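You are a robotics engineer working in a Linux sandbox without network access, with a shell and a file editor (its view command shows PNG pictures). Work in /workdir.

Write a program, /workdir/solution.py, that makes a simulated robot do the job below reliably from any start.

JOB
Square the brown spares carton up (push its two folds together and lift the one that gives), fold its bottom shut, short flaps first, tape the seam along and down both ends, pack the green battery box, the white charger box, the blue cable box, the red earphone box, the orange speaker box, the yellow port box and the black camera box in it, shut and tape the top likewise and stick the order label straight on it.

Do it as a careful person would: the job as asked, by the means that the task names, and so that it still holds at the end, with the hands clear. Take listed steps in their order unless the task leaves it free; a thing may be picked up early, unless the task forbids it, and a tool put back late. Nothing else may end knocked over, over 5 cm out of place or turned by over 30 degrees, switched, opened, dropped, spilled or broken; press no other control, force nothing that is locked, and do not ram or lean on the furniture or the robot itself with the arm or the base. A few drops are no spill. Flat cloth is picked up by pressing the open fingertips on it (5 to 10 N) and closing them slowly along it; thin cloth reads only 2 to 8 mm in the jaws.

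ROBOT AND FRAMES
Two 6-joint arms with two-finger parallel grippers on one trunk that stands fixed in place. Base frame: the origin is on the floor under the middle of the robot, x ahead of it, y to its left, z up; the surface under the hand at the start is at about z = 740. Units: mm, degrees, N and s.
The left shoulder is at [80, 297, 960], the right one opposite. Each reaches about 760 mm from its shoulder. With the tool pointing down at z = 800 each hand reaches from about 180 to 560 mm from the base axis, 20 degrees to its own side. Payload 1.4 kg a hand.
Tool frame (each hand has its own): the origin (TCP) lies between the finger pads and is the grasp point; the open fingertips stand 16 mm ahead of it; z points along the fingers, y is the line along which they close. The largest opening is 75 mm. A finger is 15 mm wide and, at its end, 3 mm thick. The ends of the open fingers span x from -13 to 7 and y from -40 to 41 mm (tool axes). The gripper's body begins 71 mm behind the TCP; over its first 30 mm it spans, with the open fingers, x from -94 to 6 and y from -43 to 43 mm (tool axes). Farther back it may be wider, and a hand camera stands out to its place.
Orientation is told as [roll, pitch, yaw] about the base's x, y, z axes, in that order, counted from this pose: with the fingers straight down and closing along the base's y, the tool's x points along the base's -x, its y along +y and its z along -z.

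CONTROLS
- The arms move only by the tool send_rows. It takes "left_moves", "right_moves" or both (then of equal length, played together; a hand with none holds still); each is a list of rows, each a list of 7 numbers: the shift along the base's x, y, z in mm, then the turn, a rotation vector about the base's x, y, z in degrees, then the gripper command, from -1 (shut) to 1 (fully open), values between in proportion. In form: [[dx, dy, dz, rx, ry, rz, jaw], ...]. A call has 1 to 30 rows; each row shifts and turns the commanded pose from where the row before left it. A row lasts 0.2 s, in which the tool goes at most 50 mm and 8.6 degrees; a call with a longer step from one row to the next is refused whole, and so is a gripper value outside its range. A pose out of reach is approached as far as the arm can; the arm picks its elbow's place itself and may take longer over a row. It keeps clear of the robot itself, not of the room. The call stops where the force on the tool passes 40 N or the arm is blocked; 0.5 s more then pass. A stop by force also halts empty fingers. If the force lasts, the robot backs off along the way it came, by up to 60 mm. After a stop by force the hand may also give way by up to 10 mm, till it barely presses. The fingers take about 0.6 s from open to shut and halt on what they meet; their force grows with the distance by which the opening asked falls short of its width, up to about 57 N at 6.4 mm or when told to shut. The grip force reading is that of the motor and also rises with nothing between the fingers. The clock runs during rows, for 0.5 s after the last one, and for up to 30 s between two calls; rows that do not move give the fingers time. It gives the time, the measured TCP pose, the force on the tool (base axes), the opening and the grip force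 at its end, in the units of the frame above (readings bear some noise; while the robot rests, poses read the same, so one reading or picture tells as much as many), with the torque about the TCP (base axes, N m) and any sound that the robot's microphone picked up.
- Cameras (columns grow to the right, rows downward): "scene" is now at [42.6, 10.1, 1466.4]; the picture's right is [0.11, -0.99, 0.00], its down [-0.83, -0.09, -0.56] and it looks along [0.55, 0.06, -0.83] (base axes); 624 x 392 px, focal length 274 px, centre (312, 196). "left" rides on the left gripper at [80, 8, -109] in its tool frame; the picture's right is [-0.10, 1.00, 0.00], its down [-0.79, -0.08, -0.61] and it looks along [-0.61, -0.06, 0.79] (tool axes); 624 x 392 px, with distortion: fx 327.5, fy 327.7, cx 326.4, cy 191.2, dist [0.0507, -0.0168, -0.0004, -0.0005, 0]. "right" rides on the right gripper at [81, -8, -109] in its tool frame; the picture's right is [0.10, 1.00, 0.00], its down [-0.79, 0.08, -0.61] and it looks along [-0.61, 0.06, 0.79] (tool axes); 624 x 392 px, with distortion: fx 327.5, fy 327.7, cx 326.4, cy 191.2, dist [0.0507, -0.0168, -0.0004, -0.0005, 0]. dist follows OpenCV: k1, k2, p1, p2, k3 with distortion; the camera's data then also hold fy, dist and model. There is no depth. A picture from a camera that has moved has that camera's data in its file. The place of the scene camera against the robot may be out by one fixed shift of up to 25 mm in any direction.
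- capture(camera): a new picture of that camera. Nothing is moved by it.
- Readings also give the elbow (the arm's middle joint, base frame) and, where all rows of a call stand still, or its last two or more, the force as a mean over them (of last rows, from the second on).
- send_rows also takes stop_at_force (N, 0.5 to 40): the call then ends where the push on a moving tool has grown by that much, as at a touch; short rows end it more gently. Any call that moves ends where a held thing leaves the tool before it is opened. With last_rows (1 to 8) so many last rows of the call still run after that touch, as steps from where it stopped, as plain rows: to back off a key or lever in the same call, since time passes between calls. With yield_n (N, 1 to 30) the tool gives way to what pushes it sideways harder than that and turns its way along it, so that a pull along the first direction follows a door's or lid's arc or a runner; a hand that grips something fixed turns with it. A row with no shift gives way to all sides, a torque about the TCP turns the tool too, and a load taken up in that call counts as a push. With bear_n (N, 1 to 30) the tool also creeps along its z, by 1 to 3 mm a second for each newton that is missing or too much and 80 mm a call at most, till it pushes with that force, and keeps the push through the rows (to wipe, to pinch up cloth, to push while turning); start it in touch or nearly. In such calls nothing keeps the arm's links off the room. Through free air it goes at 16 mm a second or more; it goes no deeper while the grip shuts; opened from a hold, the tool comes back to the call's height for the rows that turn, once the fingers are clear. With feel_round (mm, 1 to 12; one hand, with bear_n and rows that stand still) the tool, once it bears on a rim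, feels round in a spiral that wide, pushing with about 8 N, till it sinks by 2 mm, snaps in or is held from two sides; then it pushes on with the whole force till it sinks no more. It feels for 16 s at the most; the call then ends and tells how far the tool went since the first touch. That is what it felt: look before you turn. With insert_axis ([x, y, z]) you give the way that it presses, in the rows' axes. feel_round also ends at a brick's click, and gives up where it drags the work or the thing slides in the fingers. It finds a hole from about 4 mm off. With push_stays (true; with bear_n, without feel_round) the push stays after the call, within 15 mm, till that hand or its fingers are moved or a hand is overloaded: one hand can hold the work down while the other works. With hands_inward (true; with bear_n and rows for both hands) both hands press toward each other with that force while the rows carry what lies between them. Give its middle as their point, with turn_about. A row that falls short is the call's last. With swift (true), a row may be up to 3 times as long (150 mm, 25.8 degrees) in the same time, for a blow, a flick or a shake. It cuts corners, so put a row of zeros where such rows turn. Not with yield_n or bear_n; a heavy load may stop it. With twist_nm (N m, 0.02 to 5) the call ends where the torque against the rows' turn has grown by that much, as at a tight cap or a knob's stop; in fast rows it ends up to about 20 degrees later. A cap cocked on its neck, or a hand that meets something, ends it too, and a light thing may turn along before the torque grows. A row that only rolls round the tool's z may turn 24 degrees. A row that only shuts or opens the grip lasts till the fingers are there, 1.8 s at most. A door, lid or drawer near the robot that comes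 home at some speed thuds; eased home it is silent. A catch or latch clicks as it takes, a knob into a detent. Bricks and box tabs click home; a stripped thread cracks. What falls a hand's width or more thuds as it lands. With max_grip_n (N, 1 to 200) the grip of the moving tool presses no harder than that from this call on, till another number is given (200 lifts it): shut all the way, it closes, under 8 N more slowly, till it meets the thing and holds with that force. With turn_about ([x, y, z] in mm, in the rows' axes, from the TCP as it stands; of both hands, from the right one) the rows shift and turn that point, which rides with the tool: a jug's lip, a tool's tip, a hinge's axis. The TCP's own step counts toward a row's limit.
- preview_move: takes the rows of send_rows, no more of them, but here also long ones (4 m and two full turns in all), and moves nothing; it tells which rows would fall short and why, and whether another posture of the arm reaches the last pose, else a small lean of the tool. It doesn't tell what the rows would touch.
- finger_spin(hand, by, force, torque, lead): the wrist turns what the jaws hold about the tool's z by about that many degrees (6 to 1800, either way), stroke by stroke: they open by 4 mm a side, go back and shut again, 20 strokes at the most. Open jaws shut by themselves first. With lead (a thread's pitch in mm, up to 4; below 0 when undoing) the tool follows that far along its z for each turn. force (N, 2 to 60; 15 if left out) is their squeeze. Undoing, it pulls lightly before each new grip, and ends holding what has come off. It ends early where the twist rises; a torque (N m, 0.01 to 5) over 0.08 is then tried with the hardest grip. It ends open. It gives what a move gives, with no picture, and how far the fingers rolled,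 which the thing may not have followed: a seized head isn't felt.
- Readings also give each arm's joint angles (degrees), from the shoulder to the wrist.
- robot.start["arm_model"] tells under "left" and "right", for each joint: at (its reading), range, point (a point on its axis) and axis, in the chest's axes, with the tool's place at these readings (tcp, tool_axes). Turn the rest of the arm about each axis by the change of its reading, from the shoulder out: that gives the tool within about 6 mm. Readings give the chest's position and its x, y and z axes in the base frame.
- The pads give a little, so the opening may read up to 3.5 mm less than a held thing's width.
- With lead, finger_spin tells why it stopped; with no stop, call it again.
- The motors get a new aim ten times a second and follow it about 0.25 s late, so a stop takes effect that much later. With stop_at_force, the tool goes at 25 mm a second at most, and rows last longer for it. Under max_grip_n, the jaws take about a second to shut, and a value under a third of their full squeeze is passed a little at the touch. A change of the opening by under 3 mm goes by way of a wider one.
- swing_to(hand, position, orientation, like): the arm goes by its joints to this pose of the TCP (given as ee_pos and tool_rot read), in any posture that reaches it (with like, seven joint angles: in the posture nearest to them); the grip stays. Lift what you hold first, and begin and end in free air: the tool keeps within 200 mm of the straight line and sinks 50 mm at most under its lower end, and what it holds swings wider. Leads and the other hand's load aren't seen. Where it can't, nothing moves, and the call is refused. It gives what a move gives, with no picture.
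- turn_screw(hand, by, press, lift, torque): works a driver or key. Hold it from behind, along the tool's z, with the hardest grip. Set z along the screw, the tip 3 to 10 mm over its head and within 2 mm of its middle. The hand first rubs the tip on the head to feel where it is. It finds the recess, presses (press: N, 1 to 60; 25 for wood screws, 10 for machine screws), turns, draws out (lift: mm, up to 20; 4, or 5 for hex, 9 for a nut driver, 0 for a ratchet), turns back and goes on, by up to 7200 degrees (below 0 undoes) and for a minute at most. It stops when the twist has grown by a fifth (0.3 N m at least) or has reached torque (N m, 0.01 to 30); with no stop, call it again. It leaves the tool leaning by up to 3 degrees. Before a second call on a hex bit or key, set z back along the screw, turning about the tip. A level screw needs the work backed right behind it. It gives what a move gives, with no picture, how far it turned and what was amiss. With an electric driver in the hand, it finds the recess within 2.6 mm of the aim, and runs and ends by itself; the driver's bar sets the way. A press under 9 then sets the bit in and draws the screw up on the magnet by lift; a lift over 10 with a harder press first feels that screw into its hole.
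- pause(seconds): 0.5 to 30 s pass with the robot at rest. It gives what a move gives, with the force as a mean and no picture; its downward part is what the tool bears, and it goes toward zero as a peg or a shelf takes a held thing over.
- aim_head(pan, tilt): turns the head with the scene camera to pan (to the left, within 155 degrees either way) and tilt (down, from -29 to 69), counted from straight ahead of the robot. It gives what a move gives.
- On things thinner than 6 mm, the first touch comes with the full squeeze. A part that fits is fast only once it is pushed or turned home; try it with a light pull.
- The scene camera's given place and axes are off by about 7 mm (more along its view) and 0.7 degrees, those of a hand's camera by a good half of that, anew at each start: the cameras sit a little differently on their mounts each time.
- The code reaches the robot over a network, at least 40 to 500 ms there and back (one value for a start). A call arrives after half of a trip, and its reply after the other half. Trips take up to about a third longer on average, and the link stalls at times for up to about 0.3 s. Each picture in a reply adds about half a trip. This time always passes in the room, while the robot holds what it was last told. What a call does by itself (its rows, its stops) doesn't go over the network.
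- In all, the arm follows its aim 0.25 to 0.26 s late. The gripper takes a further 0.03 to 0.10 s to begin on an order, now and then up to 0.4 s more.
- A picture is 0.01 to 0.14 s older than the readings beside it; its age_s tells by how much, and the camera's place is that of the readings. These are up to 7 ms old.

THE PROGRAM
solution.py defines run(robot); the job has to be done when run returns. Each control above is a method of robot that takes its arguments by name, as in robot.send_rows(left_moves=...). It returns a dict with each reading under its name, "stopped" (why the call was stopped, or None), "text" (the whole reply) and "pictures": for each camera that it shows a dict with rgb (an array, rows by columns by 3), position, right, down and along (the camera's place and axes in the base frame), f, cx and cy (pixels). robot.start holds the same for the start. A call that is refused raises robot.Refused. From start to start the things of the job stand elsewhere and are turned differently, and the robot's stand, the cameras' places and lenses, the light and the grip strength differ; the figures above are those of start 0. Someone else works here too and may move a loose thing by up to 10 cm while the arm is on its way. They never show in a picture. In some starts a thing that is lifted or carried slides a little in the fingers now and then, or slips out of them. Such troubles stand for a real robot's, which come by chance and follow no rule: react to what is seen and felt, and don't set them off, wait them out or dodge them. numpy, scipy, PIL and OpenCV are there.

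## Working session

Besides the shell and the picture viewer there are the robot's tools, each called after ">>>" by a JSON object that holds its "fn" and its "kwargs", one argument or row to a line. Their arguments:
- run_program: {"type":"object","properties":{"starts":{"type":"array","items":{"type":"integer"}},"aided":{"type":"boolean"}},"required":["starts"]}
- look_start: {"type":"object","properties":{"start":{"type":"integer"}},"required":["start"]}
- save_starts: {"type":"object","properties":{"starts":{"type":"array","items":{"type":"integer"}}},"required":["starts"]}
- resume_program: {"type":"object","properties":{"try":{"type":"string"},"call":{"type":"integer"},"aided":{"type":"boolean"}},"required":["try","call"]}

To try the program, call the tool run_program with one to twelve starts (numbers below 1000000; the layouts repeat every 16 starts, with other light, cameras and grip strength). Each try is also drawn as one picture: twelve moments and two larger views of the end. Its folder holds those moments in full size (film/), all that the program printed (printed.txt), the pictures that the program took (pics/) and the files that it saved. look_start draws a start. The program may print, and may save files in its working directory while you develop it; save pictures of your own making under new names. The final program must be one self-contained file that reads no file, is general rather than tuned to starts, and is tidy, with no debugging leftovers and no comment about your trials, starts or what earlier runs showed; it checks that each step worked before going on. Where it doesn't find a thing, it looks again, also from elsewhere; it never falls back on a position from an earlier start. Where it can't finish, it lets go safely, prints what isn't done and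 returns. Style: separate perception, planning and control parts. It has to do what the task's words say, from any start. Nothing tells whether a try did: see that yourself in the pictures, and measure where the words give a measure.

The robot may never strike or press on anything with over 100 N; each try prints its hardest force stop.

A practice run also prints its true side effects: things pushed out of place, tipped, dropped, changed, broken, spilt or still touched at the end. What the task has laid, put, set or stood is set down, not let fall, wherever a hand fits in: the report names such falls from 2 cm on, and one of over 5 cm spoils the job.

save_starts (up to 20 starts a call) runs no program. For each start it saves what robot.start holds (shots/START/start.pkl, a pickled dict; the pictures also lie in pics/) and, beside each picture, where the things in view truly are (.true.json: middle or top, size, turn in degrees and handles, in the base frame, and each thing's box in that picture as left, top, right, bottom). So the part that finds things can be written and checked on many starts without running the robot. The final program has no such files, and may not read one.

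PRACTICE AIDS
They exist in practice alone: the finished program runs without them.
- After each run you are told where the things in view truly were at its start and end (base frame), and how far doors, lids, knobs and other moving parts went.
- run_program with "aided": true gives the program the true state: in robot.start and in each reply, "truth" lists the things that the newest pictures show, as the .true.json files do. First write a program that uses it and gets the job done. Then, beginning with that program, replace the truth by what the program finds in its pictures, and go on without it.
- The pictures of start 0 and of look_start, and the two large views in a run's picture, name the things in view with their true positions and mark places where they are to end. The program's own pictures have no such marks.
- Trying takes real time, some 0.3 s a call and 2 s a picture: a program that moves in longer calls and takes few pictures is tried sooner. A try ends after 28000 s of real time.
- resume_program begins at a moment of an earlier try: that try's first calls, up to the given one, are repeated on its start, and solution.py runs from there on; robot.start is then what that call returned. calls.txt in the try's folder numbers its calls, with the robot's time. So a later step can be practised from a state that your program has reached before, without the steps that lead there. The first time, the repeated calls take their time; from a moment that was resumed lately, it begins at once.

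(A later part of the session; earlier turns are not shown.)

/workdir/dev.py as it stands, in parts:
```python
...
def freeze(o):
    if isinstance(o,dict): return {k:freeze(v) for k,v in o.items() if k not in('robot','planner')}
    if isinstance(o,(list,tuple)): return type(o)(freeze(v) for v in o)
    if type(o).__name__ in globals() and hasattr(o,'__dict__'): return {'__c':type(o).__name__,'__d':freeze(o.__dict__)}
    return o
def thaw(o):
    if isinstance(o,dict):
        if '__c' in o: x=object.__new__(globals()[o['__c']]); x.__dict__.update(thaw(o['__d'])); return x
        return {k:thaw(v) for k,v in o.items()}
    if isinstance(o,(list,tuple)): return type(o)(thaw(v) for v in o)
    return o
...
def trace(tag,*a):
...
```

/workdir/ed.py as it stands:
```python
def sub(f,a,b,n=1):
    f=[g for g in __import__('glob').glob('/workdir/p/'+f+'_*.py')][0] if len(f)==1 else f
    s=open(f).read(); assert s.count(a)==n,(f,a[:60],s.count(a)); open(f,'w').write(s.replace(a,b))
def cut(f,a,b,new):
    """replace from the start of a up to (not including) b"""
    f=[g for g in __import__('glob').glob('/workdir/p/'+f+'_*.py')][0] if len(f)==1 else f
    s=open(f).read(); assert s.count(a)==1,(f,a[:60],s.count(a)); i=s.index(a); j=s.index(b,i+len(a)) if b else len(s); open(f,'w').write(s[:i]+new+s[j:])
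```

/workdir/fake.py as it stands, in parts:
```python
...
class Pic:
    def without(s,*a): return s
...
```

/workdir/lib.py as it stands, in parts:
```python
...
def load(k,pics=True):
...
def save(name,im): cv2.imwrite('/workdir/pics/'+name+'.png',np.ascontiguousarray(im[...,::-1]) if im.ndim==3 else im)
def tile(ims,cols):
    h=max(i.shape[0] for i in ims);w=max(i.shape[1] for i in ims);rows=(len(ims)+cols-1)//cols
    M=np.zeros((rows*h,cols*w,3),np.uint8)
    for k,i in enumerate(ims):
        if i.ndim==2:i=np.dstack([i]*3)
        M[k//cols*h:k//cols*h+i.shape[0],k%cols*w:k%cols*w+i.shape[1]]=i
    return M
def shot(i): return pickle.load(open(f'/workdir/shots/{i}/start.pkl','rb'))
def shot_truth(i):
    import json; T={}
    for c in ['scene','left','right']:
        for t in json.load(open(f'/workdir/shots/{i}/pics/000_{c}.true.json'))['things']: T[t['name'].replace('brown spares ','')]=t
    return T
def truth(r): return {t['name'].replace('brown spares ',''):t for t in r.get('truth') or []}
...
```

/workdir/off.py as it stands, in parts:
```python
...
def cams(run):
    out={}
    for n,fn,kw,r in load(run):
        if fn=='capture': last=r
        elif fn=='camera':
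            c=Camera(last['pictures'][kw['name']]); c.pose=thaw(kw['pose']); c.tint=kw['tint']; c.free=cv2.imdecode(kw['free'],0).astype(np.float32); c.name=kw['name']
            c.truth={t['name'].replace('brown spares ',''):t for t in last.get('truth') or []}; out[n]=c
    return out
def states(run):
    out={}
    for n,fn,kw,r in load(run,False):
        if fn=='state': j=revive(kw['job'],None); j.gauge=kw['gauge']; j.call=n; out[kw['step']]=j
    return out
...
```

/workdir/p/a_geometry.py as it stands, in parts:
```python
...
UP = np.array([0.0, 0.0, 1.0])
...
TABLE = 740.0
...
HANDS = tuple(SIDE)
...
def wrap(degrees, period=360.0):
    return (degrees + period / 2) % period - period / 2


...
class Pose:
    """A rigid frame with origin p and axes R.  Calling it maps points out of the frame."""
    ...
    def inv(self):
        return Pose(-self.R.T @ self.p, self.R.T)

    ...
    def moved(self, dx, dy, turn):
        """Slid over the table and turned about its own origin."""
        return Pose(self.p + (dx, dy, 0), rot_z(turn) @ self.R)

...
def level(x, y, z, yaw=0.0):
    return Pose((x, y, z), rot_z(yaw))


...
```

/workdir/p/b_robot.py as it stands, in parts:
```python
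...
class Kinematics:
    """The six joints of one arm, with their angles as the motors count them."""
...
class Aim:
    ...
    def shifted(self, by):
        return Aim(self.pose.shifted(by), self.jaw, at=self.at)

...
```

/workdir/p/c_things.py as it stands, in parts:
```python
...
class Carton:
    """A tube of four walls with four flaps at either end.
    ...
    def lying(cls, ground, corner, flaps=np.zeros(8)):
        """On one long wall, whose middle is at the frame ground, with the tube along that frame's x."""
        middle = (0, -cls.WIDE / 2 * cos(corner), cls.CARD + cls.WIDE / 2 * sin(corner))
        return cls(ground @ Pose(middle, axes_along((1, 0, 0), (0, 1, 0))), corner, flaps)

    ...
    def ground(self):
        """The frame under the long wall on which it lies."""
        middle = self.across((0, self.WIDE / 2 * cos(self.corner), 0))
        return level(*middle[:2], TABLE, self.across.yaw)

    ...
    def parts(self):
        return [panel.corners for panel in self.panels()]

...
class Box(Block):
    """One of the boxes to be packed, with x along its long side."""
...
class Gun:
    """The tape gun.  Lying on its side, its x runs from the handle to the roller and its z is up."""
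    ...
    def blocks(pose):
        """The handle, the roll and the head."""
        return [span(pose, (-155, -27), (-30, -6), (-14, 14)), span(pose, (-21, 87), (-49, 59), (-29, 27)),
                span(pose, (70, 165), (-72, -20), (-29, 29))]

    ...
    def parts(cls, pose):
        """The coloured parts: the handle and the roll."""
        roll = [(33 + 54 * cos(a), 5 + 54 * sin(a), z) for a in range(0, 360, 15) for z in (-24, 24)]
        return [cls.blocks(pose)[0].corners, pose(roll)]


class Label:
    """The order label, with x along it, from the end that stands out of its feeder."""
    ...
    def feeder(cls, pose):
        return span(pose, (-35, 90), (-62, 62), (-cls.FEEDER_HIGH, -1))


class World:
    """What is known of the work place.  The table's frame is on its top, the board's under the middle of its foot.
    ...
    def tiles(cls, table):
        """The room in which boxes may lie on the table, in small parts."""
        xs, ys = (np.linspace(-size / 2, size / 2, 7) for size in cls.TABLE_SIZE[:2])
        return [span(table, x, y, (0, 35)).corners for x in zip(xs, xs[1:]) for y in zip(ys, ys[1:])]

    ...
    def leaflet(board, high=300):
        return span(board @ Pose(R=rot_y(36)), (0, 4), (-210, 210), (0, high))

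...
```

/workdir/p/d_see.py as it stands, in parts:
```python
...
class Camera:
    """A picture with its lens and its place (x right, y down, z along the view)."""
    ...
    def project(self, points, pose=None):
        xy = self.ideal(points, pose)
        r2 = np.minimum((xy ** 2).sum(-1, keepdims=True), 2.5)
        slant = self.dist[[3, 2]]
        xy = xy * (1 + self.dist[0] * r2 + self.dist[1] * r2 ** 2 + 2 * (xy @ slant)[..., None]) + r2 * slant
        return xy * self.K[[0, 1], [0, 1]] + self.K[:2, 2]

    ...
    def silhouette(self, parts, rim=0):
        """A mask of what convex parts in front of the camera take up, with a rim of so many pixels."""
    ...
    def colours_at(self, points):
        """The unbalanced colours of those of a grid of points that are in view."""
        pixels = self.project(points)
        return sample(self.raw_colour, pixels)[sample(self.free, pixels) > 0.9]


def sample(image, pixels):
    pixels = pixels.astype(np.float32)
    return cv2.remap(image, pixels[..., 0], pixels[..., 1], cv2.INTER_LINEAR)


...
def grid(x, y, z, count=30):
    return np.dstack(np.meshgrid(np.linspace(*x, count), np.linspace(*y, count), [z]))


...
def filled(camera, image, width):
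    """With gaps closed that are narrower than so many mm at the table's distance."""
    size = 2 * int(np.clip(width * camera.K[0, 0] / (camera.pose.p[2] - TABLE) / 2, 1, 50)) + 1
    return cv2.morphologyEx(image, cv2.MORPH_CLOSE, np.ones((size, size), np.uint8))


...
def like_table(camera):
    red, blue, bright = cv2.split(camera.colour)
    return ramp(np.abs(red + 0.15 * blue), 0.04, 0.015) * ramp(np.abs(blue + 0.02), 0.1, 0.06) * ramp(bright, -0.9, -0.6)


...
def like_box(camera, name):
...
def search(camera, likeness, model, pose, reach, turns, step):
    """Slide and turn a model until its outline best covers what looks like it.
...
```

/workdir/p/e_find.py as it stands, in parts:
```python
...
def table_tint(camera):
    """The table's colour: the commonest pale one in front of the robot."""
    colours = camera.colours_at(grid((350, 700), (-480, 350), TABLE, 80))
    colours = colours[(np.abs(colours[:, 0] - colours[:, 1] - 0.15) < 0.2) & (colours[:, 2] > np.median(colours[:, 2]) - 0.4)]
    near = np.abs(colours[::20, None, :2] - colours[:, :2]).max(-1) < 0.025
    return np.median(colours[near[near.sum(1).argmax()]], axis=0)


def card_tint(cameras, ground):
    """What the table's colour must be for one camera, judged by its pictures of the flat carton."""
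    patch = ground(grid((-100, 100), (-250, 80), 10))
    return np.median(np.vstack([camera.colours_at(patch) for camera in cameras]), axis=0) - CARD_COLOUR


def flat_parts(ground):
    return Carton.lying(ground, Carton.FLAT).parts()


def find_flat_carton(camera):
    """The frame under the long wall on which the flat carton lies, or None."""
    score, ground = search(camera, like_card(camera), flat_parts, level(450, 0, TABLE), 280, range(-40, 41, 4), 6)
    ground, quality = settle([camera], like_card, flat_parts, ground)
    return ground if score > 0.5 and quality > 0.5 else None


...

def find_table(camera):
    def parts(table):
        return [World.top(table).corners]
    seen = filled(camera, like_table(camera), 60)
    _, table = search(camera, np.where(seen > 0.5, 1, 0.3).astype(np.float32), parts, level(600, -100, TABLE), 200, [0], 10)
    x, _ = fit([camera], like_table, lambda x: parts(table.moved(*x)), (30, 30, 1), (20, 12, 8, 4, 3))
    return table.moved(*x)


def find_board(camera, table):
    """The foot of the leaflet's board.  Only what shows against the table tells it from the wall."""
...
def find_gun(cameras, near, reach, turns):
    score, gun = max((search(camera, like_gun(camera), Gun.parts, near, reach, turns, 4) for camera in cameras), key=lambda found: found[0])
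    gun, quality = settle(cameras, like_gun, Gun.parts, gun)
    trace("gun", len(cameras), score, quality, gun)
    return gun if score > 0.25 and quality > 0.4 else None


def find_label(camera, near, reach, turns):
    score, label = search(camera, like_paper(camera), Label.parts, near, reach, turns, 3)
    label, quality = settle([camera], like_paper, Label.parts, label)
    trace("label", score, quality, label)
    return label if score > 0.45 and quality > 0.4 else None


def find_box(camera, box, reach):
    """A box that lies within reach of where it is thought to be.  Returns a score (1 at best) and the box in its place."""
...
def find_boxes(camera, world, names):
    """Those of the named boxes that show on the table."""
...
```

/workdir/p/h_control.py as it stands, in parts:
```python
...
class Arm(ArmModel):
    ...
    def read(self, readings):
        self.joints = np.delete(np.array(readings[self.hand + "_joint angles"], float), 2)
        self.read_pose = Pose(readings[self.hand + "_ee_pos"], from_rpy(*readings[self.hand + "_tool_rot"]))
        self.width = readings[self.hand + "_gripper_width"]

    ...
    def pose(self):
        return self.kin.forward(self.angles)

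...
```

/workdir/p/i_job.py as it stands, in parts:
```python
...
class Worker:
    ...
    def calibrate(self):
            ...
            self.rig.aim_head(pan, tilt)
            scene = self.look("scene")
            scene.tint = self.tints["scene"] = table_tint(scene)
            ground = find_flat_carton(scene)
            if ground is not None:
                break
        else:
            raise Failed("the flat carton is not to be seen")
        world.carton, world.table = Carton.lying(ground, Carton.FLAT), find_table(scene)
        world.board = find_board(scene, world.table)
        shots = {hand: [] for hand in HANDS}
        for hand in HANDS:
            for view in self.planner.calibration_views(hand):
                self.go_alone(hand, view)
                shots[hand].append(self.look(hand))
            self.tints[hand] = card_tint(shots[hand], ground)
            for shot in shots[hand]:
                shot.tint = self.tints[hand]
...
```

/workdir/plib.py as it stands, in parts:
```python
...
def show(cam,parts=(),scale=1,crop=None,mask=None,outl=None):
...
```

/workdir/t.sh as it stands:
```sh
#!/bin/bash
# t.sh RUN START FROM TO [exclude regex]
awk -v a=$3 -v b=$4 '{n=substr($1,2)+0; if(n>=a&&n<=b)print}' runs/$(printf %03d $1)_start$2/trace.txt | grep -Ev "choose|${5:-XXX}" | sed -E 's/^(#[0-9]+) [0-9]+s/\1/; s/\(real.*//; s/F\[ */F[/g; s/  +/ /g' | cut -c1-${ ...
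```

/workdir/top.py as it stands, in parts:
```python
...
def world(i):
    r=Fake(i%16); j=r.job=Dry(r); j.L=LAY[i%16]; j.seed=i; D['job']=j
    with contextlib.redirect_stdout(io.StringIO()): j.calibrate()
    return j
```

```bash
cd /workdir && export OMP_NUM_THREADS=1; cat > e1.py <<'E'
from ed import *
sub('e','''def card_tint(cameras, ground):''','''def tint_round(camera, ground):
    """The table's colour, as it shows round the flat carton."""
    band = ground(grid((-180, 180), (-340, 170), 0, 80))
    return np.median(camera.without(flat_parts(ground)).colours_at(band), axis=0)


def card_tint(cameras, ground):''')
sub('e','''    seen = filled(camera, like_table(camera), 60)
    _, table = search(camera, np.where(seen > 0.5, 1, 0.3).astype(np.float32), parts, level(600, -100, TABLE), 200, [0], 10)
''','''    seen = np.maximum(cv2.medianBlur(like_table(camera), 5), camera.silhouette(flat_parts(ground)))
    _, table = search(camera, np.maximum(seen, 0.3), parts, level(*ground.p + (130, -90, 0)), 150, [0], 10)
''')
sub('e','def find_table(camera):','def find_table(camera, ground):')
sub('i','''        world.carton, world.table = Carton.lying(ground, Carton.FLAT), find_table(scene)
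''','''        scene.tint = self.tints["scene"] = tint_round(scene, ground)
        world.carton, world.table = Carton.lying(ground, Carton.FLAT), find_table(scene, ground)
''')
E
PYTHONPATH=. python3 e1.py; cat > sv.py <<'E'
# survey on saved starts
import sys
from plib import *
def scene_of(i):
    s=shot(i); c=Camera(s['pictures']['scene'])
    return c.without([p for h in HANDS for p in Kinematics(h).parts(np.delete(np.array(s[h+'_joint angles']),2),75)])
def survey(i,boxes=True):
    c=scene_of(i); T=shot_truth(i); c.tint=t0=table_tint(c); g=find_flat_carton(c)
    if g is None: return print(i,'no carton')
    c.tint=tint_round(c,g); w=World(); w.carton=Carton.lying(g,2.2); w.table=find_table(c,g); w.board=find_board(c,w.table)
    off=g.p-T['carton']['centre']; off[2]=0
    def err(P,n,per,dy): 
        if P is None: return 'NONE'
        if n not in T: return '?'
        e=P.p-off-T[n]['centre']; a=wrap(P.yaw-T[n]['yaw']-dy,per)
        return '' if np.hypot(*e[:2])<16 and abs(a)<12 else '%d,%d/%d'%(*e[:2],a)
    w.gun=find_gun([c.without(w.carton.parts())],w.table@Pose((-100,-250,Gun.LYING)),260,range(-40,131,8))
    w.feeder=find_label(c.without([World.leaflet(w.board).corners]),w.table@level(100,-300,75,-40),160,range(-60,61,5))
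    out={'gun':err(w.gun,'red tape gun',360,0),'label':err(w.feeder,'order label',180,90)}
    if w.gun is not None and w.feeder is not None and boxes:
        B=find_boxes(c,w,Box.SIZES)
        for n in Box.SIZES:
            k=[k for k in T if k.startswith(n) and k.endswith('box')]
            vis=k and sample(c.free,c.project(np.array([[T[k[0]]['centre']]],float)))[0,0]>0.5
            out[n]=err(B[n].pose,k[0] if k else '',180,90) if n in B else 'NONE' if vis else ''
    print(i,i%16,'dt',(100*(c.tint-t0)).round(),'tab-gun',(w.table.p-off-T['red tape gun']['centre'])[:2].round() if 'red tape gun' in T else '','bd',w.table.inv()(w.board.p)[:2].round(),' '.join(k+':'+v for k,v in out.items() if v),flush=True)
    return c,w
if __name__=='__main__':
    for i in eval(sys.argv[1]): survey(i)
E
(timeout 280 python3 sv.py 'range(0,16)' > /tmp/a.txt 2>&1 &  timeout 280 python3 sv.py 'range(100,120)' > /tmp/b.txt 2>&1; wait); cat /tmp/a.txt /tmp/b.txt | sed -E 's/\. */ /g; s/ +/ /g'
```

```text
0 0 dt [-0 -0 1 ] tab-gun bd [101 -6 ] gun:NONE label:NONE
1 no carton
2 no carton
3 3 dt [ 1 -1 -18 ] tab-gun bd [81 -0 ] gun:NONE label:NONE
4 4 dt [ 0 -0 -38 ] tab-gun bd [ 65 175 ] gun:NONE label:NONE
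5 5 dt [ 0 -1 -19 ] tab-gun bd [136 72 ] gun:NONE label:NONE
6 6 dt [ 0 -0 -18 ] tab-gun bd [67 65 ] gun:NONE label:NONE
7 no carton
8 8 dt [ -0 -0 -20 ] tab-gun bd [92 94 ] gun:NONE label:NONE
9 no carton
10 no carton
11 no carton
12 12 dt [ 1 -1 -11 ] tab-gun bd [135 33 ] gun:NONE label:NONE
13 13 dt [ 0 -0 2 ] tab-gun bd [100 -20 ] gun:NONE label:NONE
14 14 dt [ 0 -1 -19 ] tab-gun bd [130 36 ] gun:NONE label:NONE
15 no carton
100 4 dt [ 0 -0 -26 ] tab-gun bd [ 79 132 ] gun:NONE label:NONE
101 5 dt [ 0 -1 -20 ] tab-gun bd [128 74 ] gun:NONE label:NONE
102 6 dt [ 0 -0 -17 ] tab-gun bd [78 76 ] gun:NONE label:NONE
103 7 dt [ -0 -1 -18 ] tab-gun bd [122 67 ] gun:NONE label:NONE
104 8 dt [ 0 -0 -19 ] tab-gun bd [113 78 ] gun:NONE label:NONE
105 no carton
106 no carton
107 no carton
108 no carton
109 13 dt [ 0 -1 -3 ] tab-gun bd [109 39 ] gun:NONE label:NONE
110 14 dt [ 0 -1 -24 ] tab-gun bd [125 30 ] gun:? label:NONE
111 no carton
112 0 dt [ 0 -1 -3 ] tab-gun bd [109 73 ] gun:NONE label:NONE
113 no carton
114 no carton
115 3 dt [ 1 -4 -29 ] tab-gun bd [81 1 ] gun:NONE label:NONE
116 4 dt [ 0 -1 -39 ] tab-gun bd [74 83 ] gun:NONE label:NONE
117 5 dt [ 0 -2 -20 ] tab-gun bd [ 87 103 ] gun:NONE label:NONE
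118 no carton
119 7 dt [ 0 -1 -18 ] tab-gun bd [128 65 ] gun:NONE label:NONE
```

```bash
cd /workdir && export OMP_NUM_THREADS=1; cat > coll.py <<'E'
# collect survey scene pictures and hand views of boxes from runs into cache/
import os,sys,re
from off import *
os.makedirs('cache',exist_ok=True)
for d in sorted(glob.glob('runs/*')):
    m=re.match(r'runs/(\d+)_start(\d+)',d)
    if not m or int(m[1])<35: continue
    k='%d_%s'%(int(m[1]),m[2]); f='cache/%s.pkl'%k
    if os.path.exists(f) or not os.path.exists(d+'/trace.txt'): continue
    tr=open(d+'/trace.txt').read(); C=cams(k); S=states(k); out={'scene':[], 'box':[]}
    def pack(c): return dict(rgb=np.uint8(c.rgb),K=c.K,dist=c.dist,pose=freeze(c.pose),tint=c.tint,free=np.uint8(c.free),truth=c.truth,name=c.name)
    g=S[max(S)].gauge if S else np.zeros(3)
    if '== 0' in tr and C: out['scene'].append(pack(C[min(C)]))
    for n,name,x,y in re.findall(r'#(\d+) \d+s box \([-\d.]+ (\D\D\D)(-?\d+),(-?\d+)',tr):
        if int(n) in C: out['box'].append((int(n),[b for b in Box.SIZES if b.startswith(name)][0],pack(C[int(n)])))
    out['gauge']=g; pickle.dump(out,open(f,'wb'))
E
timeout 550 python3 coll.py; cat > sv.py <<'E'
import sys
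from off import *
def unpack(d):
    c=object.__new__(Camera); c.__dict__.update(d); c.rgb=np.float32(c.rgb); c.free=np.float32(c.free); c.pose=thaw(d['pose']); return c
def survey(i,c):
    T=c.truth; c.tint=t0=table_tint(c); g=find_flat_carton(c)
    if g is None: return print(i,'no carton')
    c.tint=tint_round(c,g); w=World(); w.carton=Carton.lying(g,2.2); w.table=find_table(c,g); w.board=find_board(c,w.table)
    off=g.p-T['carton']['centre'] if T else np.zeros(3); off[2]=0
    def err(P,n,per,dy): 
        if P is None: return 'NONE'
        if n not in T: return '?' if T else ''
        e=P.p-off-T[n]['centre']; a=wrap(P.yaw-T[n]['yaw']-dy,per)
        return '' if np.hypot(*e[:2])<18 and abs(a)<14 else '%d,%d/%d'%(*e[:2],a)
    w.gun=find_gun([c.without(w.carton.parts())],w.table@Pose((-100,-250,Gun.LYING)),260,range(-40,131,8))
    w.feeder=find_label(c.without([World.leaflet(w.board).corners]),w.table@level(100,-300,75,-40),160,range(-60,61,5))
    out={'gun':err(w.gun,'red tape gun',360,0),'label':err(w.feeder,'order label',180,90)}
    if w.gun is not None and w.feeder is not None:
        B=find_boxes(c,w,Box.SIZES)
        for n in Box.SIZES:
            k=[k for k in T if k.startswith(n) and k.endswith('box')]
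            vis=k and sample(c.free,c.project(np.array([[T[k[0]]['centre']]],float)))[0,0]>0.5
            out[n]=err(B[n].pose,k[0] if k else '',180,90) if n in B else 'NONE' if vis else 'hid'
    print(i,'dt',(100*(c.tint-t0)).round(),'t-g',(w.table.p-w.gun.p)[:2].round() if w.gun else '','bd',w.table.inv()(w.board.p)[:2].round(),' '.join(k+':'+v for k,v in out.items() if v),flush=True)
    return w
def cached(pat='*'):
    for f in sorted(glob.glob('cache/%s.pkl'%pat)): yield f[6:-4],pickle.load(open(f,'rb'))
if __name__=='__main__':
    for k,o in cached(sys.argv[2] if len(sys.argv)>2 else '*'):
        if sys.argv[1]=='scene':
            for d in o['scene']: survey(k,unpack(d))
        else:
            line=[]
            for n,name,d in o['box']:
                c=unpack(d); t=[t for q,t in c.truth.items() if q.startswith(name) and q.endswith('box')]
                if not t: continue
                P=level(*(t[0]['centre']+o['gauge']),t[0]['yaw']+90); s,b=find_box(c,Box(name,P.moved(6,-5,10)),30)
                e=b.pose.p-P.p; a=wrap(b.pose.yaw-P.yaw,180)
                line.append('%d:%s %.2f %d,%d/%d'%(n,name[:3],s,*e[:2],a) if s<.6 or np.hypot(*e[:2])>7 or abs(a)>5 else '.')
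            if line: print(k,' '.join(line),flush=True)
E
(timeout 280 python3 sv.py scene > /tmp/a.txt 2>&1 &  timeout 280 python3 sv.py box > /tmp/b.txt 2>&1; wait); cat /tmp/a.txt | sed -E 's/\. */ /g; s/ +/ /g'; cat /tmp/b.txt
```

```text
36_12 dt [ 1 -1 -18 ] t-g [119 280 ] bd [125 32 ] 
36_6 dt [ 0 0 -4 ] t-g [124 280 ] bd [112 23 ] black:-74,-909/73
37_10 dt [-0 1 10 ] t-g [126 274 ] bd [120 41 ] 
37_15 dt [-0 0 1 ] t-g [124 279 ] bd [96 59 ] 
47_24 dt [-0 0 1 ] t-g [112 289 ] bd [137 56 ] 
47_25 dt [-0 -0 -4 ] t-g [120 275 ] bd [ 36 123 ] 
47_27 dt [0 0 2 ] t-g [117 285 ] bd [ 66 162 ] 
47_28 dt [ 2 -1 -20 ] t-g [119 293 ] bd [130 24 ] orange:-9,-2/79
47_29 dt [ 0 -1 -10 ] t-g [119 283 ] bd [111 36 ] black:336,-873/15
47_30 dt [ 1 -0 -20 ] t-g [125 271 ] bd [123 28 ] orange:-9,-5/72 black:-201,-851/1
47_32 dt [ 1 -5 11 ] t-g [122 274 ] bd [105 66 ] orange:1,0/18
47_33 dt [ 0 -0 -2 ] t-g [120 292 ] bd [137 98 ] label:13,-16/0 orange:7,1/-78
36_12 . . . . 60:whi 0.81 4,-5/0 72:whi 0.81 5,-6/0 .
37_10 . .
37_15 . .
42_10 . . . . . . . . . . 281:bla 0.67 -7,-1/76 . . . 297:bla 0.76 2,0/5 .
47_24 . . . . . . . . . . . . . .
47_25 . . . . . . . . . . . . . . . . .
47_27 . . . .
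47_28 . . . . . . . . . . . . . . . .
47_29 . . . . .
47_30 . . . . . .
47_33 . . . .
```

```bash
cd /workdir && export OMP_NUM_THREADS=1; timeout 200 python3 - <<'E'
from sv import *
ims=[]
for pat in ('36_6','47_29','47_30'):
  for k,o in cached(pat):
    c=unpack(o['scene'][0]); w=survey(k,c)
    known = [World.leaflet(w.board).corners, Label.feeder(w.feeder).corners, *Label.parts(w.feeder), *w.carton.parts(),*Gun.parts(w.gun), Gun.blocks(w.gun)[2].corners]
    d=c.without(known); d.free*=d.silhouette(World.tiles(w.table),1)
    s,b=find_box(d,Box('black',w.table.shifted(UP*11)),500); t=c.truth['black camera box']
    s2,b2=find_box(d,Box('black',level(*t['centre'],t['yaw']+90)),25); print(s,b.pose.p,s2,b2.pose.p)
    ims+= [show(d,[b.corners,b2.corners],1.5,(100,40,540,300)),show(d,[],1.5,(100,40,540,300),mask=like_box(d,'black'))]
save('o',tile(ims,2))
E
```

```text
36_6 dt [ 0.  0. -4.] t-g [124. 280.] bd [112.  23.] black:-74,-909/73
0.6882360577583313 [ 315.3 -480.1  751. ] 0.7025465965270996 [389.3 431.7 751. ]
47_29 dt [  0.  -1. -10.] t-g [119. 283.] bd [111.  36.] black:336,-873/15
0.6444018483161926 [ 733.9 -613.5  751. ] 0.6542820930480957 [390.8 264.8 751. ]
47_30 dt [  1.  -0. -20.] t-g [125. 271.] bd [123.  28.] orange:-9,-5/72 black:-201,-851/1
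0.7105743288993835 [ 313.1 -505.1  751. ] 0.636290967464447 [515.5 344.7 751. ]
```

View /workdir/pics/o.png

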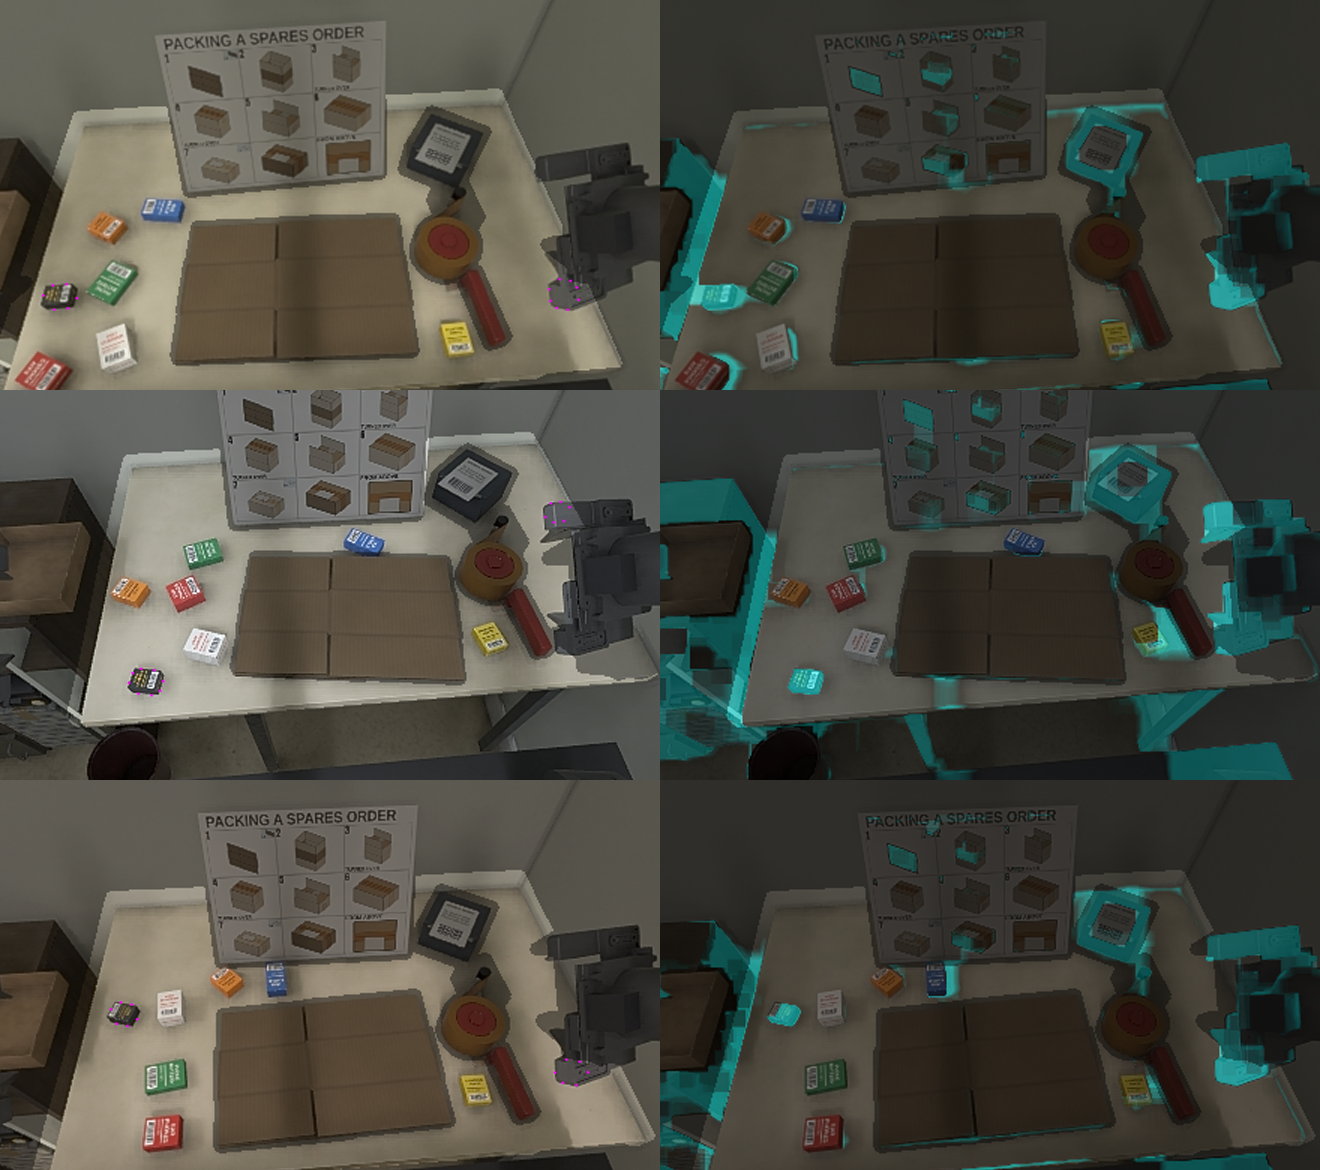

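```bash
cd /workdir && W=175 ./t.sh 47 33 150 206 'gun|took|put' | head -36; echo; W=120 ./t.sh 47 24 150 160; echo;  W=120 ./t.sh 47 24 192 203 '!!'
```

```text
#151 carton 1 0.79 0.83 [433,-20,876] h-28 Z[0,0,-1] a86 f[90,90,0,1] TRUE e[1,0,-1] r[0,0,0] a87 lb88 rb91
#153 long 8 L(miss[-1,0,-2] F[-1.6 -3.3 0.3] w0.3) R(miss[-1,-2,-4] F[1.4 3.5 -0.5] w0.1)
#154 long 20 L(miss[3,8,0] F[-1.3 -5.4 -2.3] w0.3) R(miss[-3,-6,-4] F[2.8 6. -2.9] w0.1)
#155 long 35 L(miss[5,8,2] F[-1.9 -5.8 -3.8] w0.3) R(miss[-1,-3,-5] F[2.9 6. -4.7] w0.1)
#156 long 50 L(miss[5,6,3] F[-1.8 -5.6 -6.2] w0.3) R(miss[-1,-2,-4] F[2.3 4.7 -6. ] w0.1)
#157 long 65 L(miss[4,2,-1] F[-2.2 -2.8 -5.9] w0.3) R(miss[0,-2,1] F[1.9 3.9 -7.4] w0.1)
#158 long 80 L(miss[4,1,-6] F[-2.3 0.4 -4.9] w0.3) R(miss[1,0,-1] F[0.3 0.9 -6.7] w0.1)
#159 long 90 L(miss[9,-3,6] F[-1.2 1.2 -6.2] w0.3) R(miss[1,1,3] F[-0.1 -0.1 -6.8] w0.1)
#161 held L(miss[4,-8,8] F[0.7 0.1 -13.4] w38.2)
#168 !! stopped in row 30 (right hand): the arm was blocked; the commanded pose is now the measured one
#168 failed stopped in row 30 (right hand): the arm was blocked; the commanded pose is now the measured one
#182 carton 3 0.83 0.76 [443,-40,876] h-27 Z[0,0,-1] a87 f[90,90,57,55] TRUE e[1,0,-1] r[0,0,0] a87 bb53 fb53 lb89 rb91
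#185 carton 1 0.82 0.85 [445,-40,876] h-26 Z[0,0,-1] a87 f[90,90,55,54] TRUE e[2,-1,-1] r[0,0,0] a87 bb53 fb53 lb89 rb91
#187 long 65 L(miss[39,-38,55] F[-6. 6.5 -8. ] w0.0) R(miss[3,0,-2] F[-0. 0.7 -2.6] w0.0)
#188 long 80 L(miss[27,-31,41] F[-4.9 6.2 -9.7] w0.0) R(miss[5,2,3] F[-0.9 -0.7 -2.6] w0.0)
#189 long 90 L(miss[29,-29,47] F[-3. 5.6 -12.5] w0.0) R(miss[7,4,7] F[-1. -1.2 -3.2] w0.0)
#190 long 90 L(miss[28,-29,47] F[-3.1 5.6 -12.4] w0.0) R(miss[7,5,5] F[-1.8 -2.5 -3.4] w0.0)
#191 long 90 L(miss[29,-28,47] F[-3.2 5.7 -12.3] w0.0) R(miss[7,5,6] F[-1.8 -2.5 -4.1] w0.0)
#191 failed the long flaps do not go down
#198 carton 3 0.87 0.70 [447,-34,876] h-27 Z[0,0,-1] a89 f[90,90,56,56] TRUE e[1,-1,-1] r[0,0,0] a89 bb53 fb53 lb88 rb91
#201 carton 1 0.83 0.81 [448,-35,876] h-27 Z[0,0,-1] a89 f[90,90,54,55] TRUE e[2,-1,-1] r[0,0,0] a89 bb53 fb53 lb88 rb91
#203 long 65 L(miss[37,-39,49] F[-7. 8.5 -7. ] w0.1) R(miss[1,-3,-3] F[0.4 1.9 -3.5] w0.1)
#204 long 80 L(miss[33,-30,45] F[-4.3 4.5 -11.3] w0.1) R(miss[2,-1,1] F[-0.3 0.3 -3.2] w0.1)
#205 long 90 L(miss[32,-29,49] F[-2.8 4.9 -13.5] w0.1) R(miss[4,2,6] F[-0.1 0. -4.1] w0.1)
#206 long 90 L(miss[32,-29,49] F[-2.8 4.9 -13.5] w0.1) R(miss[4,3,5] F[-0.8 -1.1 -4.1] w0.1)

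#150 !! heard: rip
#151 !! heard: rip
#151 stroke up r[129,-3,6] F[0.2 0.5 -0.1] l[-42,17,6] F[-0.1 0.4 -12.5]
#152 stroke over r[123,-2,8] F[0. 0.2 0.3] l[-42,17,6] F[-0.1 0.4 -12.5]
#153 stroke over r[120,-2,8] F[-0.2 0.1 0.5] l[-42,17,6] F[-0.1 0.4 -12.5]
#154 stroke over r[115,-2,10] F[-0.2 0. 0.5] l[-42,17,6] F[-0.1 0.4 -12.5]
#155 stroke over r[110,0,11] F[-0.4 -0.8 1.2] l[-42,17,6] F[-0.1 0.4 -12.5]
#156 stroke on r[90,2,13] F[-0.8 -0.7 -5.6] l[-42,17,6] F[-0.1 0.4 -12.5]
#159 !! heard: snap
#159 failed the tape has torn

#193 stroke up r[130,-2,7] F[0.3 0.7 -0.6] l[-44,15,6] F[0.6 0.6 -12.9]
#194 stroke over r[125,-1,10] F[0.1 0.5 -0.2] l[-44,16,6] F[0.5 0.5 -12.7]
#195 stroke over r[120,-2,9] F[-0. 0.4 -0. ] l[-44,16,6] F[0.5 0.5 -12.7]
#196 stroke over r[115,-1,12] F[-0. 0.3 -0.1] l[-44,16,6] F[0.5 0.5 -12.7]
#197 stroke over r[111,0,14] F[-0.1 0. 0.1] l[-44,16,6] F[0.5 0.5 -12.8]
#198 stroke on r[90,1,14] F[-0.6 -0.2 -6.1] l[-44,16,5] F[0.3 0.5 -12.5]
#201 stroke along r[-106,0,10] F[-0.9 -0.7 -5.1] l[10,59,4] F[-0.1 0.2 -10. ]
#202 stroke round r[-138,1,-25] F[5. -0.4 0.1] l[11,58,4] F[-3.3 0.3 -14.1]
#203 stroke down r[-138,0,-56] F[4.7 -0.6 -0.2] l[11,58,4] F[-3.3 0.3 -14.1]
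```

```bash
cd /workdir && export OMP_NUM_THREADS=1; W=150 ./t.sh 47 24 143 150; W=150 ./t.sh 47 24 157 174; timeout 200 python3 - <<'E'
from off import *
C=cams('47_24'); ns=[n for n in C if 159<n<176]; print([(n,C[n].name) for n in ns])
save('o',tile([show(C[n],[],2,(150,50,460,270)) for n in ns[:3]],2))
E
```

```text
#143 gun 2 0.77 0.59 [380,-360,769]/95(e-3,5,0/4)
#145 took R(miss[0,-3,0] F[0.2 0.6 -0.5] w21.8) 24
#148 stroke near r[144,-5,-60] F[0.3 0.8 0.5] l[-42,16,6] F[-0.1 0.5 -12.6]
#149 stroke stuck r[138,-2,-59] F[-5.2 -0.2 0.6] l[-43,17,6] F[3.2 0.5 -12.8]
#150 !! heard: rip
#159 !! heard: snap
#159 failed the tape has torn
#166 put R(miss[4,5,7] F[-0.6 -0.2 -3.6] w21.8)
#172 carton 3 0.86 0.70 [418,20,876] h-26 Z[0,0,-1] a87 f[90,90,54,54] TRUE e[-2,1,-1] r[0,0,1] a87 bb53 fb53 lb91
#173 gun 1 0.75 0.97 [383,-353,769]/97(e1,4,0/2)
[(170, 'scene'), (171, 'left'), (172, 'right'), (173, 'scene'), (175, 'scene')]
```

View /workdir/pics/o.png

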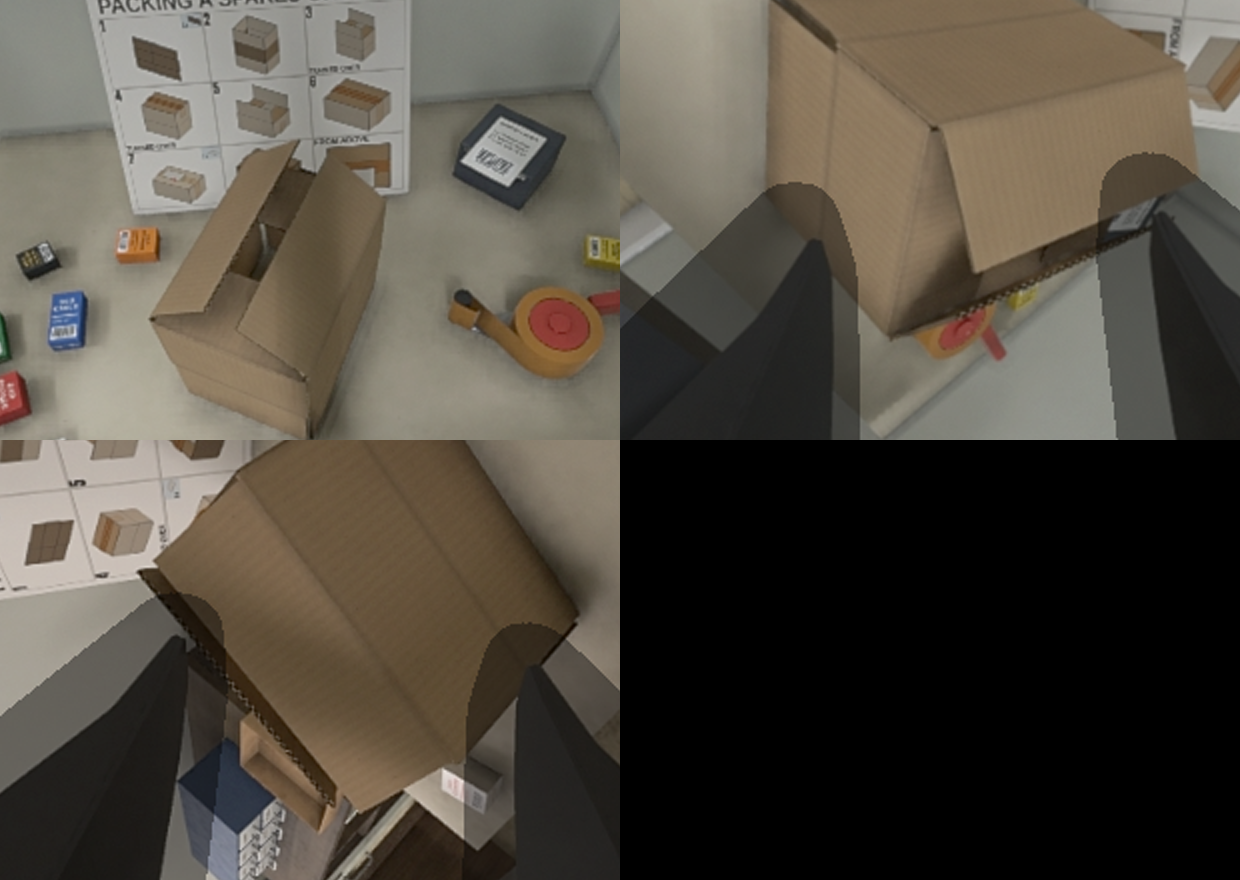

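```bash
cd /workdir && cat > ts.sh <<'E'
#!/bin/bash
# compact tape strokes: ts.sh glob
for d in runs/$1; do [ -f $d/trace.txt ] && grep -E 'stroke|heard|taped|failed|held L' $d/trace.txt | sed -E 's/^#[0-9]+ [0-9]+s //; s/ l\[.*//; s/stroke ([a-z]+) r\[([-0-9]+),([-0-9]+),([-0-9]+)\].*/\1(\2,\3,\4)/; s/!! heard: //; s/^held.*/\n'$(basename $d | sed 's/start//')'/; s/^over//; s/failed (.{25}).*/FAIL \1/' | tr '\n' ' ' | sed -E 's/ ([0-9]{3}_[0-9]+) /\n\1 /g; s/rip/r/g; s/near\([^)]*\) //g'; done; echo
E
chmod +x ts.sh; ./ts.sh '04[2-7]_*' | grep stuck
```

```text
042_10 stuck(138,-2,-54) r, r up(133,0,11) (123,-3,7) (121,-3,10) (116,-2,12) (112,-3,13) r, r on(88,-2,11) r, r, r, r along(-108,0,11) round(-144,-6,-18) r down(-136,-5,-64) snap cut(-135,-3,-62) taped (1.00 1.00) FAIL the short flaps do not st FAIL the short flaps do not st FAIL the short flaps do not st 
043_10 r stuck(140,-3,-55) snap, r failed the tape has torn snap 
043_10 r stuck(141,-3,-57) snap, r, r failed the tape has torn snap 
043_10 r stuck(139,-4,-53) snap, r, r failed the tape has torn snap 
044_10 touch(135,-4,-53) r stuck(140,-1,-50) snap, r up(140,-1,-44) r up(140,-1,-32) up(140,-1,-22) r up(140,-1,-12) up(139,-1,-3) off(145,-2,9) off(163,-2,7) off(193,-1,7) snap touch(132,-5,-51) r stuck(140,-2,-46) r up(139,-2,-35) up(140,-1,-26) up(140,-2,-19) r up(140,-1,-8) off(146,-1,6) off(161,-2,1) off(195,-1,3) snap touch(133,-6,-44) r stuck(139,-3,-41) r up(140,-2,-31) up(140,-2,-22) r up(140,-2,-12) off(146,-1,2) off(161,-1,-2) off(192,1,0) snap touch(134,-4,-38) r stuck(139,-1,-35) up(140,-1,-24) r up(139,-1,-15) up(140,-1,-6) off(149,2,7) off(164,-1,4) off(196,0,5) snap 
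045_10 r stuck(141,-3,-49) r r up(131,-3,10) (122,-6,7) (118,-5,9) (114,-6,11) r on(88,-3,11) r, r, r, r along(-106,-1,11) r round(-135,-5,-27) r down(-135,-9,-52) snap cut(-135,-6,-48) taped (1.00 1.00 0.03) FAIL the tape does not cover t 
045_10 r stuck(146,-2,-45) r r up(130,-5,9) (123,-8,9) (118,-5,10) r on(88,-6,12) r, r, r, r along(-105,0,12) r round(-131,-6,-26) r down(-131,-10,-52) r snap cut(-132,-5,-42) taped (1.00 1.00 0.00) FAIL the tape does not cover t 
045_10 r stuck(145,-3,-49) r r up(131,-4,7) (124,-4,11) (121,-4,11) (115,-4,12) r on(89,-3,13) r, r, r, r along(-105,1,13) r round(-131,-7,-27) r down(-131,-10,-51) snap cut(-132,-6,-43) taped (1.00 1.00 0.00) FAIL the tape does not cover t 
046_10 r, snap, r stuck(140,-2,-49) r r up(132,-5,9) (124,-6,7) (118,-5,9) (115,-6,12) r on(89,-3,13) r, r, r, r along(-105,1,13) r round(-136,-5,-26) r down(-136,-7,-53) snap cut(-136,-5,-46) taped (1.00 1.00 1.00) 
047_24 stuck(138,-2,-59) r r up(129,-3,6) (123,-2,8) (120,-2,8) (115,-2,10) (110,0,11) on(90,2,13) snap failed the tape has torn 
047_24 stuck(136,-3,-57) r r up(130,-2,7) (125,-1,10) (120,-2,9) (115,-1,12) (111,0,14) r, r on(90,1,14) r, r, r, r along(-106,0,10) r round(-138,1,-25) r down(-138,0,-56) snap cut(-138,1,-55) taped (1.00 1.00 1.00) FAIL the left hand fell short  FAIL the left hand fell short  FAIL the left hand fell short  
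047_25 stuck(138,0,-56) r r up(130,0,9) (123,-1,9) (118,-2,10) (112,-1,12) r, r on(90,1,14) r, r, r, r along(-106,5,13) r round(-139,5,-23) r down(-139,5,-52) snap cut(-139,5,-53) taped (1.00 1.00 1.00) 
047_25 r stuck(138,1,-49) r r up(132,-1,10) (123,-4,7) (119,0,12) (115,-1,12) (110,-2,14) r, r on(87,-4,9) r, r, r, r along(-107,2,8) r round(-135,0,-22) r down(-134,-1,-43) r snap cut(-136,0,-42) taped (1.00 1.00 1.00) FAIL the carton is not to be s 
047_28 stuck(138,-1,-56) r r up(129,-3,5) (121,-4,7) (117,-3,11) (110,-4,11) r on(85,-4,8) r, r, r, r along(-107,5,10) r round(-137,2,-21) r down(-136,2,-50) snap cut(-138,4,-50) taped (1.00 1.00 1.00) 
047_28 r stuck(142,-1,-48) r r up(129,-4,7) (122,-5,7) (117,-5,9) r, r on(89,-4,10) r, r, r, r along(-106,2,10) r round(-136,1,-22) r down(-136,-1,-45) r, snap cut(-136,-1,-43) taped (1.00 1.00 1.00) FAIL stopped in row 5 (left ha FAIL the fingers have slipped  FAIL stopped in row 11 (left h FAIL stopped in row 11 (left h FAIL stopped in row 2 (right h FAIL the left hand fell short  FAIL the left hand fell short  FAIL the left hand fell short  FAIL stopped in row 6 (right h FAIL stopped in row 5 (left ha 
047_30 stuck(138,2,-55) r r up(128,1,8) (124,0,10) (120,2,13) (113,2,13) r on(88,2,14) r, r, r along(-104,6,13) r, r round(-139,6,-24) r down(-140,5,-55) snap cut(-140,4,-53) taped (1.00 1.00 1.00) FAIL the left hand fell short  FAIL the left hand fell short  FAIL the left hand fell short  FAIL the label is not to be se failed a box is not to be seen failed a box is not to be seen FAIL stopped in row 11 (right  
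```

```bash
cd /workdir && for r in 046_start10 047_start24 047_start25 047_start28 047_start30; do echo $r; awk '/shut and tape/{f=1; next} /== /{f=0} f' runs/$r/trace.txt | grep ' carton ' | sed -E 's/^(#[0-9]+) [0-9]+s carton ([0-9]) [0-9.]+ [0-9.]+ (\[[^]]*\] h-?[0-9]+) Z[^ ]* (a[0-9]+).*TRUE (e[^ ]*).*/\1 n\2 \3 \4 \5;/' | tr '\n' ' '; echo; done; ./t.sh 47 25 395 440 | grep -B3 -A3 'failed' | cut -c1-200
```

```text
046_start10
#342 n1 [428,23,792] h-24 a88 e[-2,-1,0]; #386 n3 [427,23,792] h-23 a88 e[-2,1,0]; 
047_start24
#130 n1 [419,23,876] h-26 a87 e[-3,1,-1]; #172 n3 [418,20,876] h-26 a87 e[-2,1,-1]; #175 n1 [417,20,876] h-25 a87 e[-2,1,-1]; #218 n3 [416,19,876] h-25 a87 e[-2,1,-1]; 
047_start25
#138 n1 [429,-18,876] h-28 a86 e[-2,-2,-1]; #184 n3 [427,-21,876] h-28 a88 e[-1,0,-1]; #355 n1 [426,-16,792] h-29 a88 e[-2,-1,0]; #403 n3 [426,-18,792] h-29 a88 e[-3,-1,0]; 
047_start28
#102 n1 [419,-23,876] h-27 a87 e[0,-1,-1]; #149 n3 [413,-26,876] h-26 a88 e[-3,-1,-1]; #344 n1 [417,-19,792] h-28 a88 e[-2,-2,0]; #389 n3 [414,-21,792] h-26 a88 e[-4,-2,0]; 
047_start30
#192 n1 [417,-19,876] h-26 a86 e[-2,-1,-1]; #237 n3 [417,-21,876] h-27 a89 e[1,1,-1]; 
```

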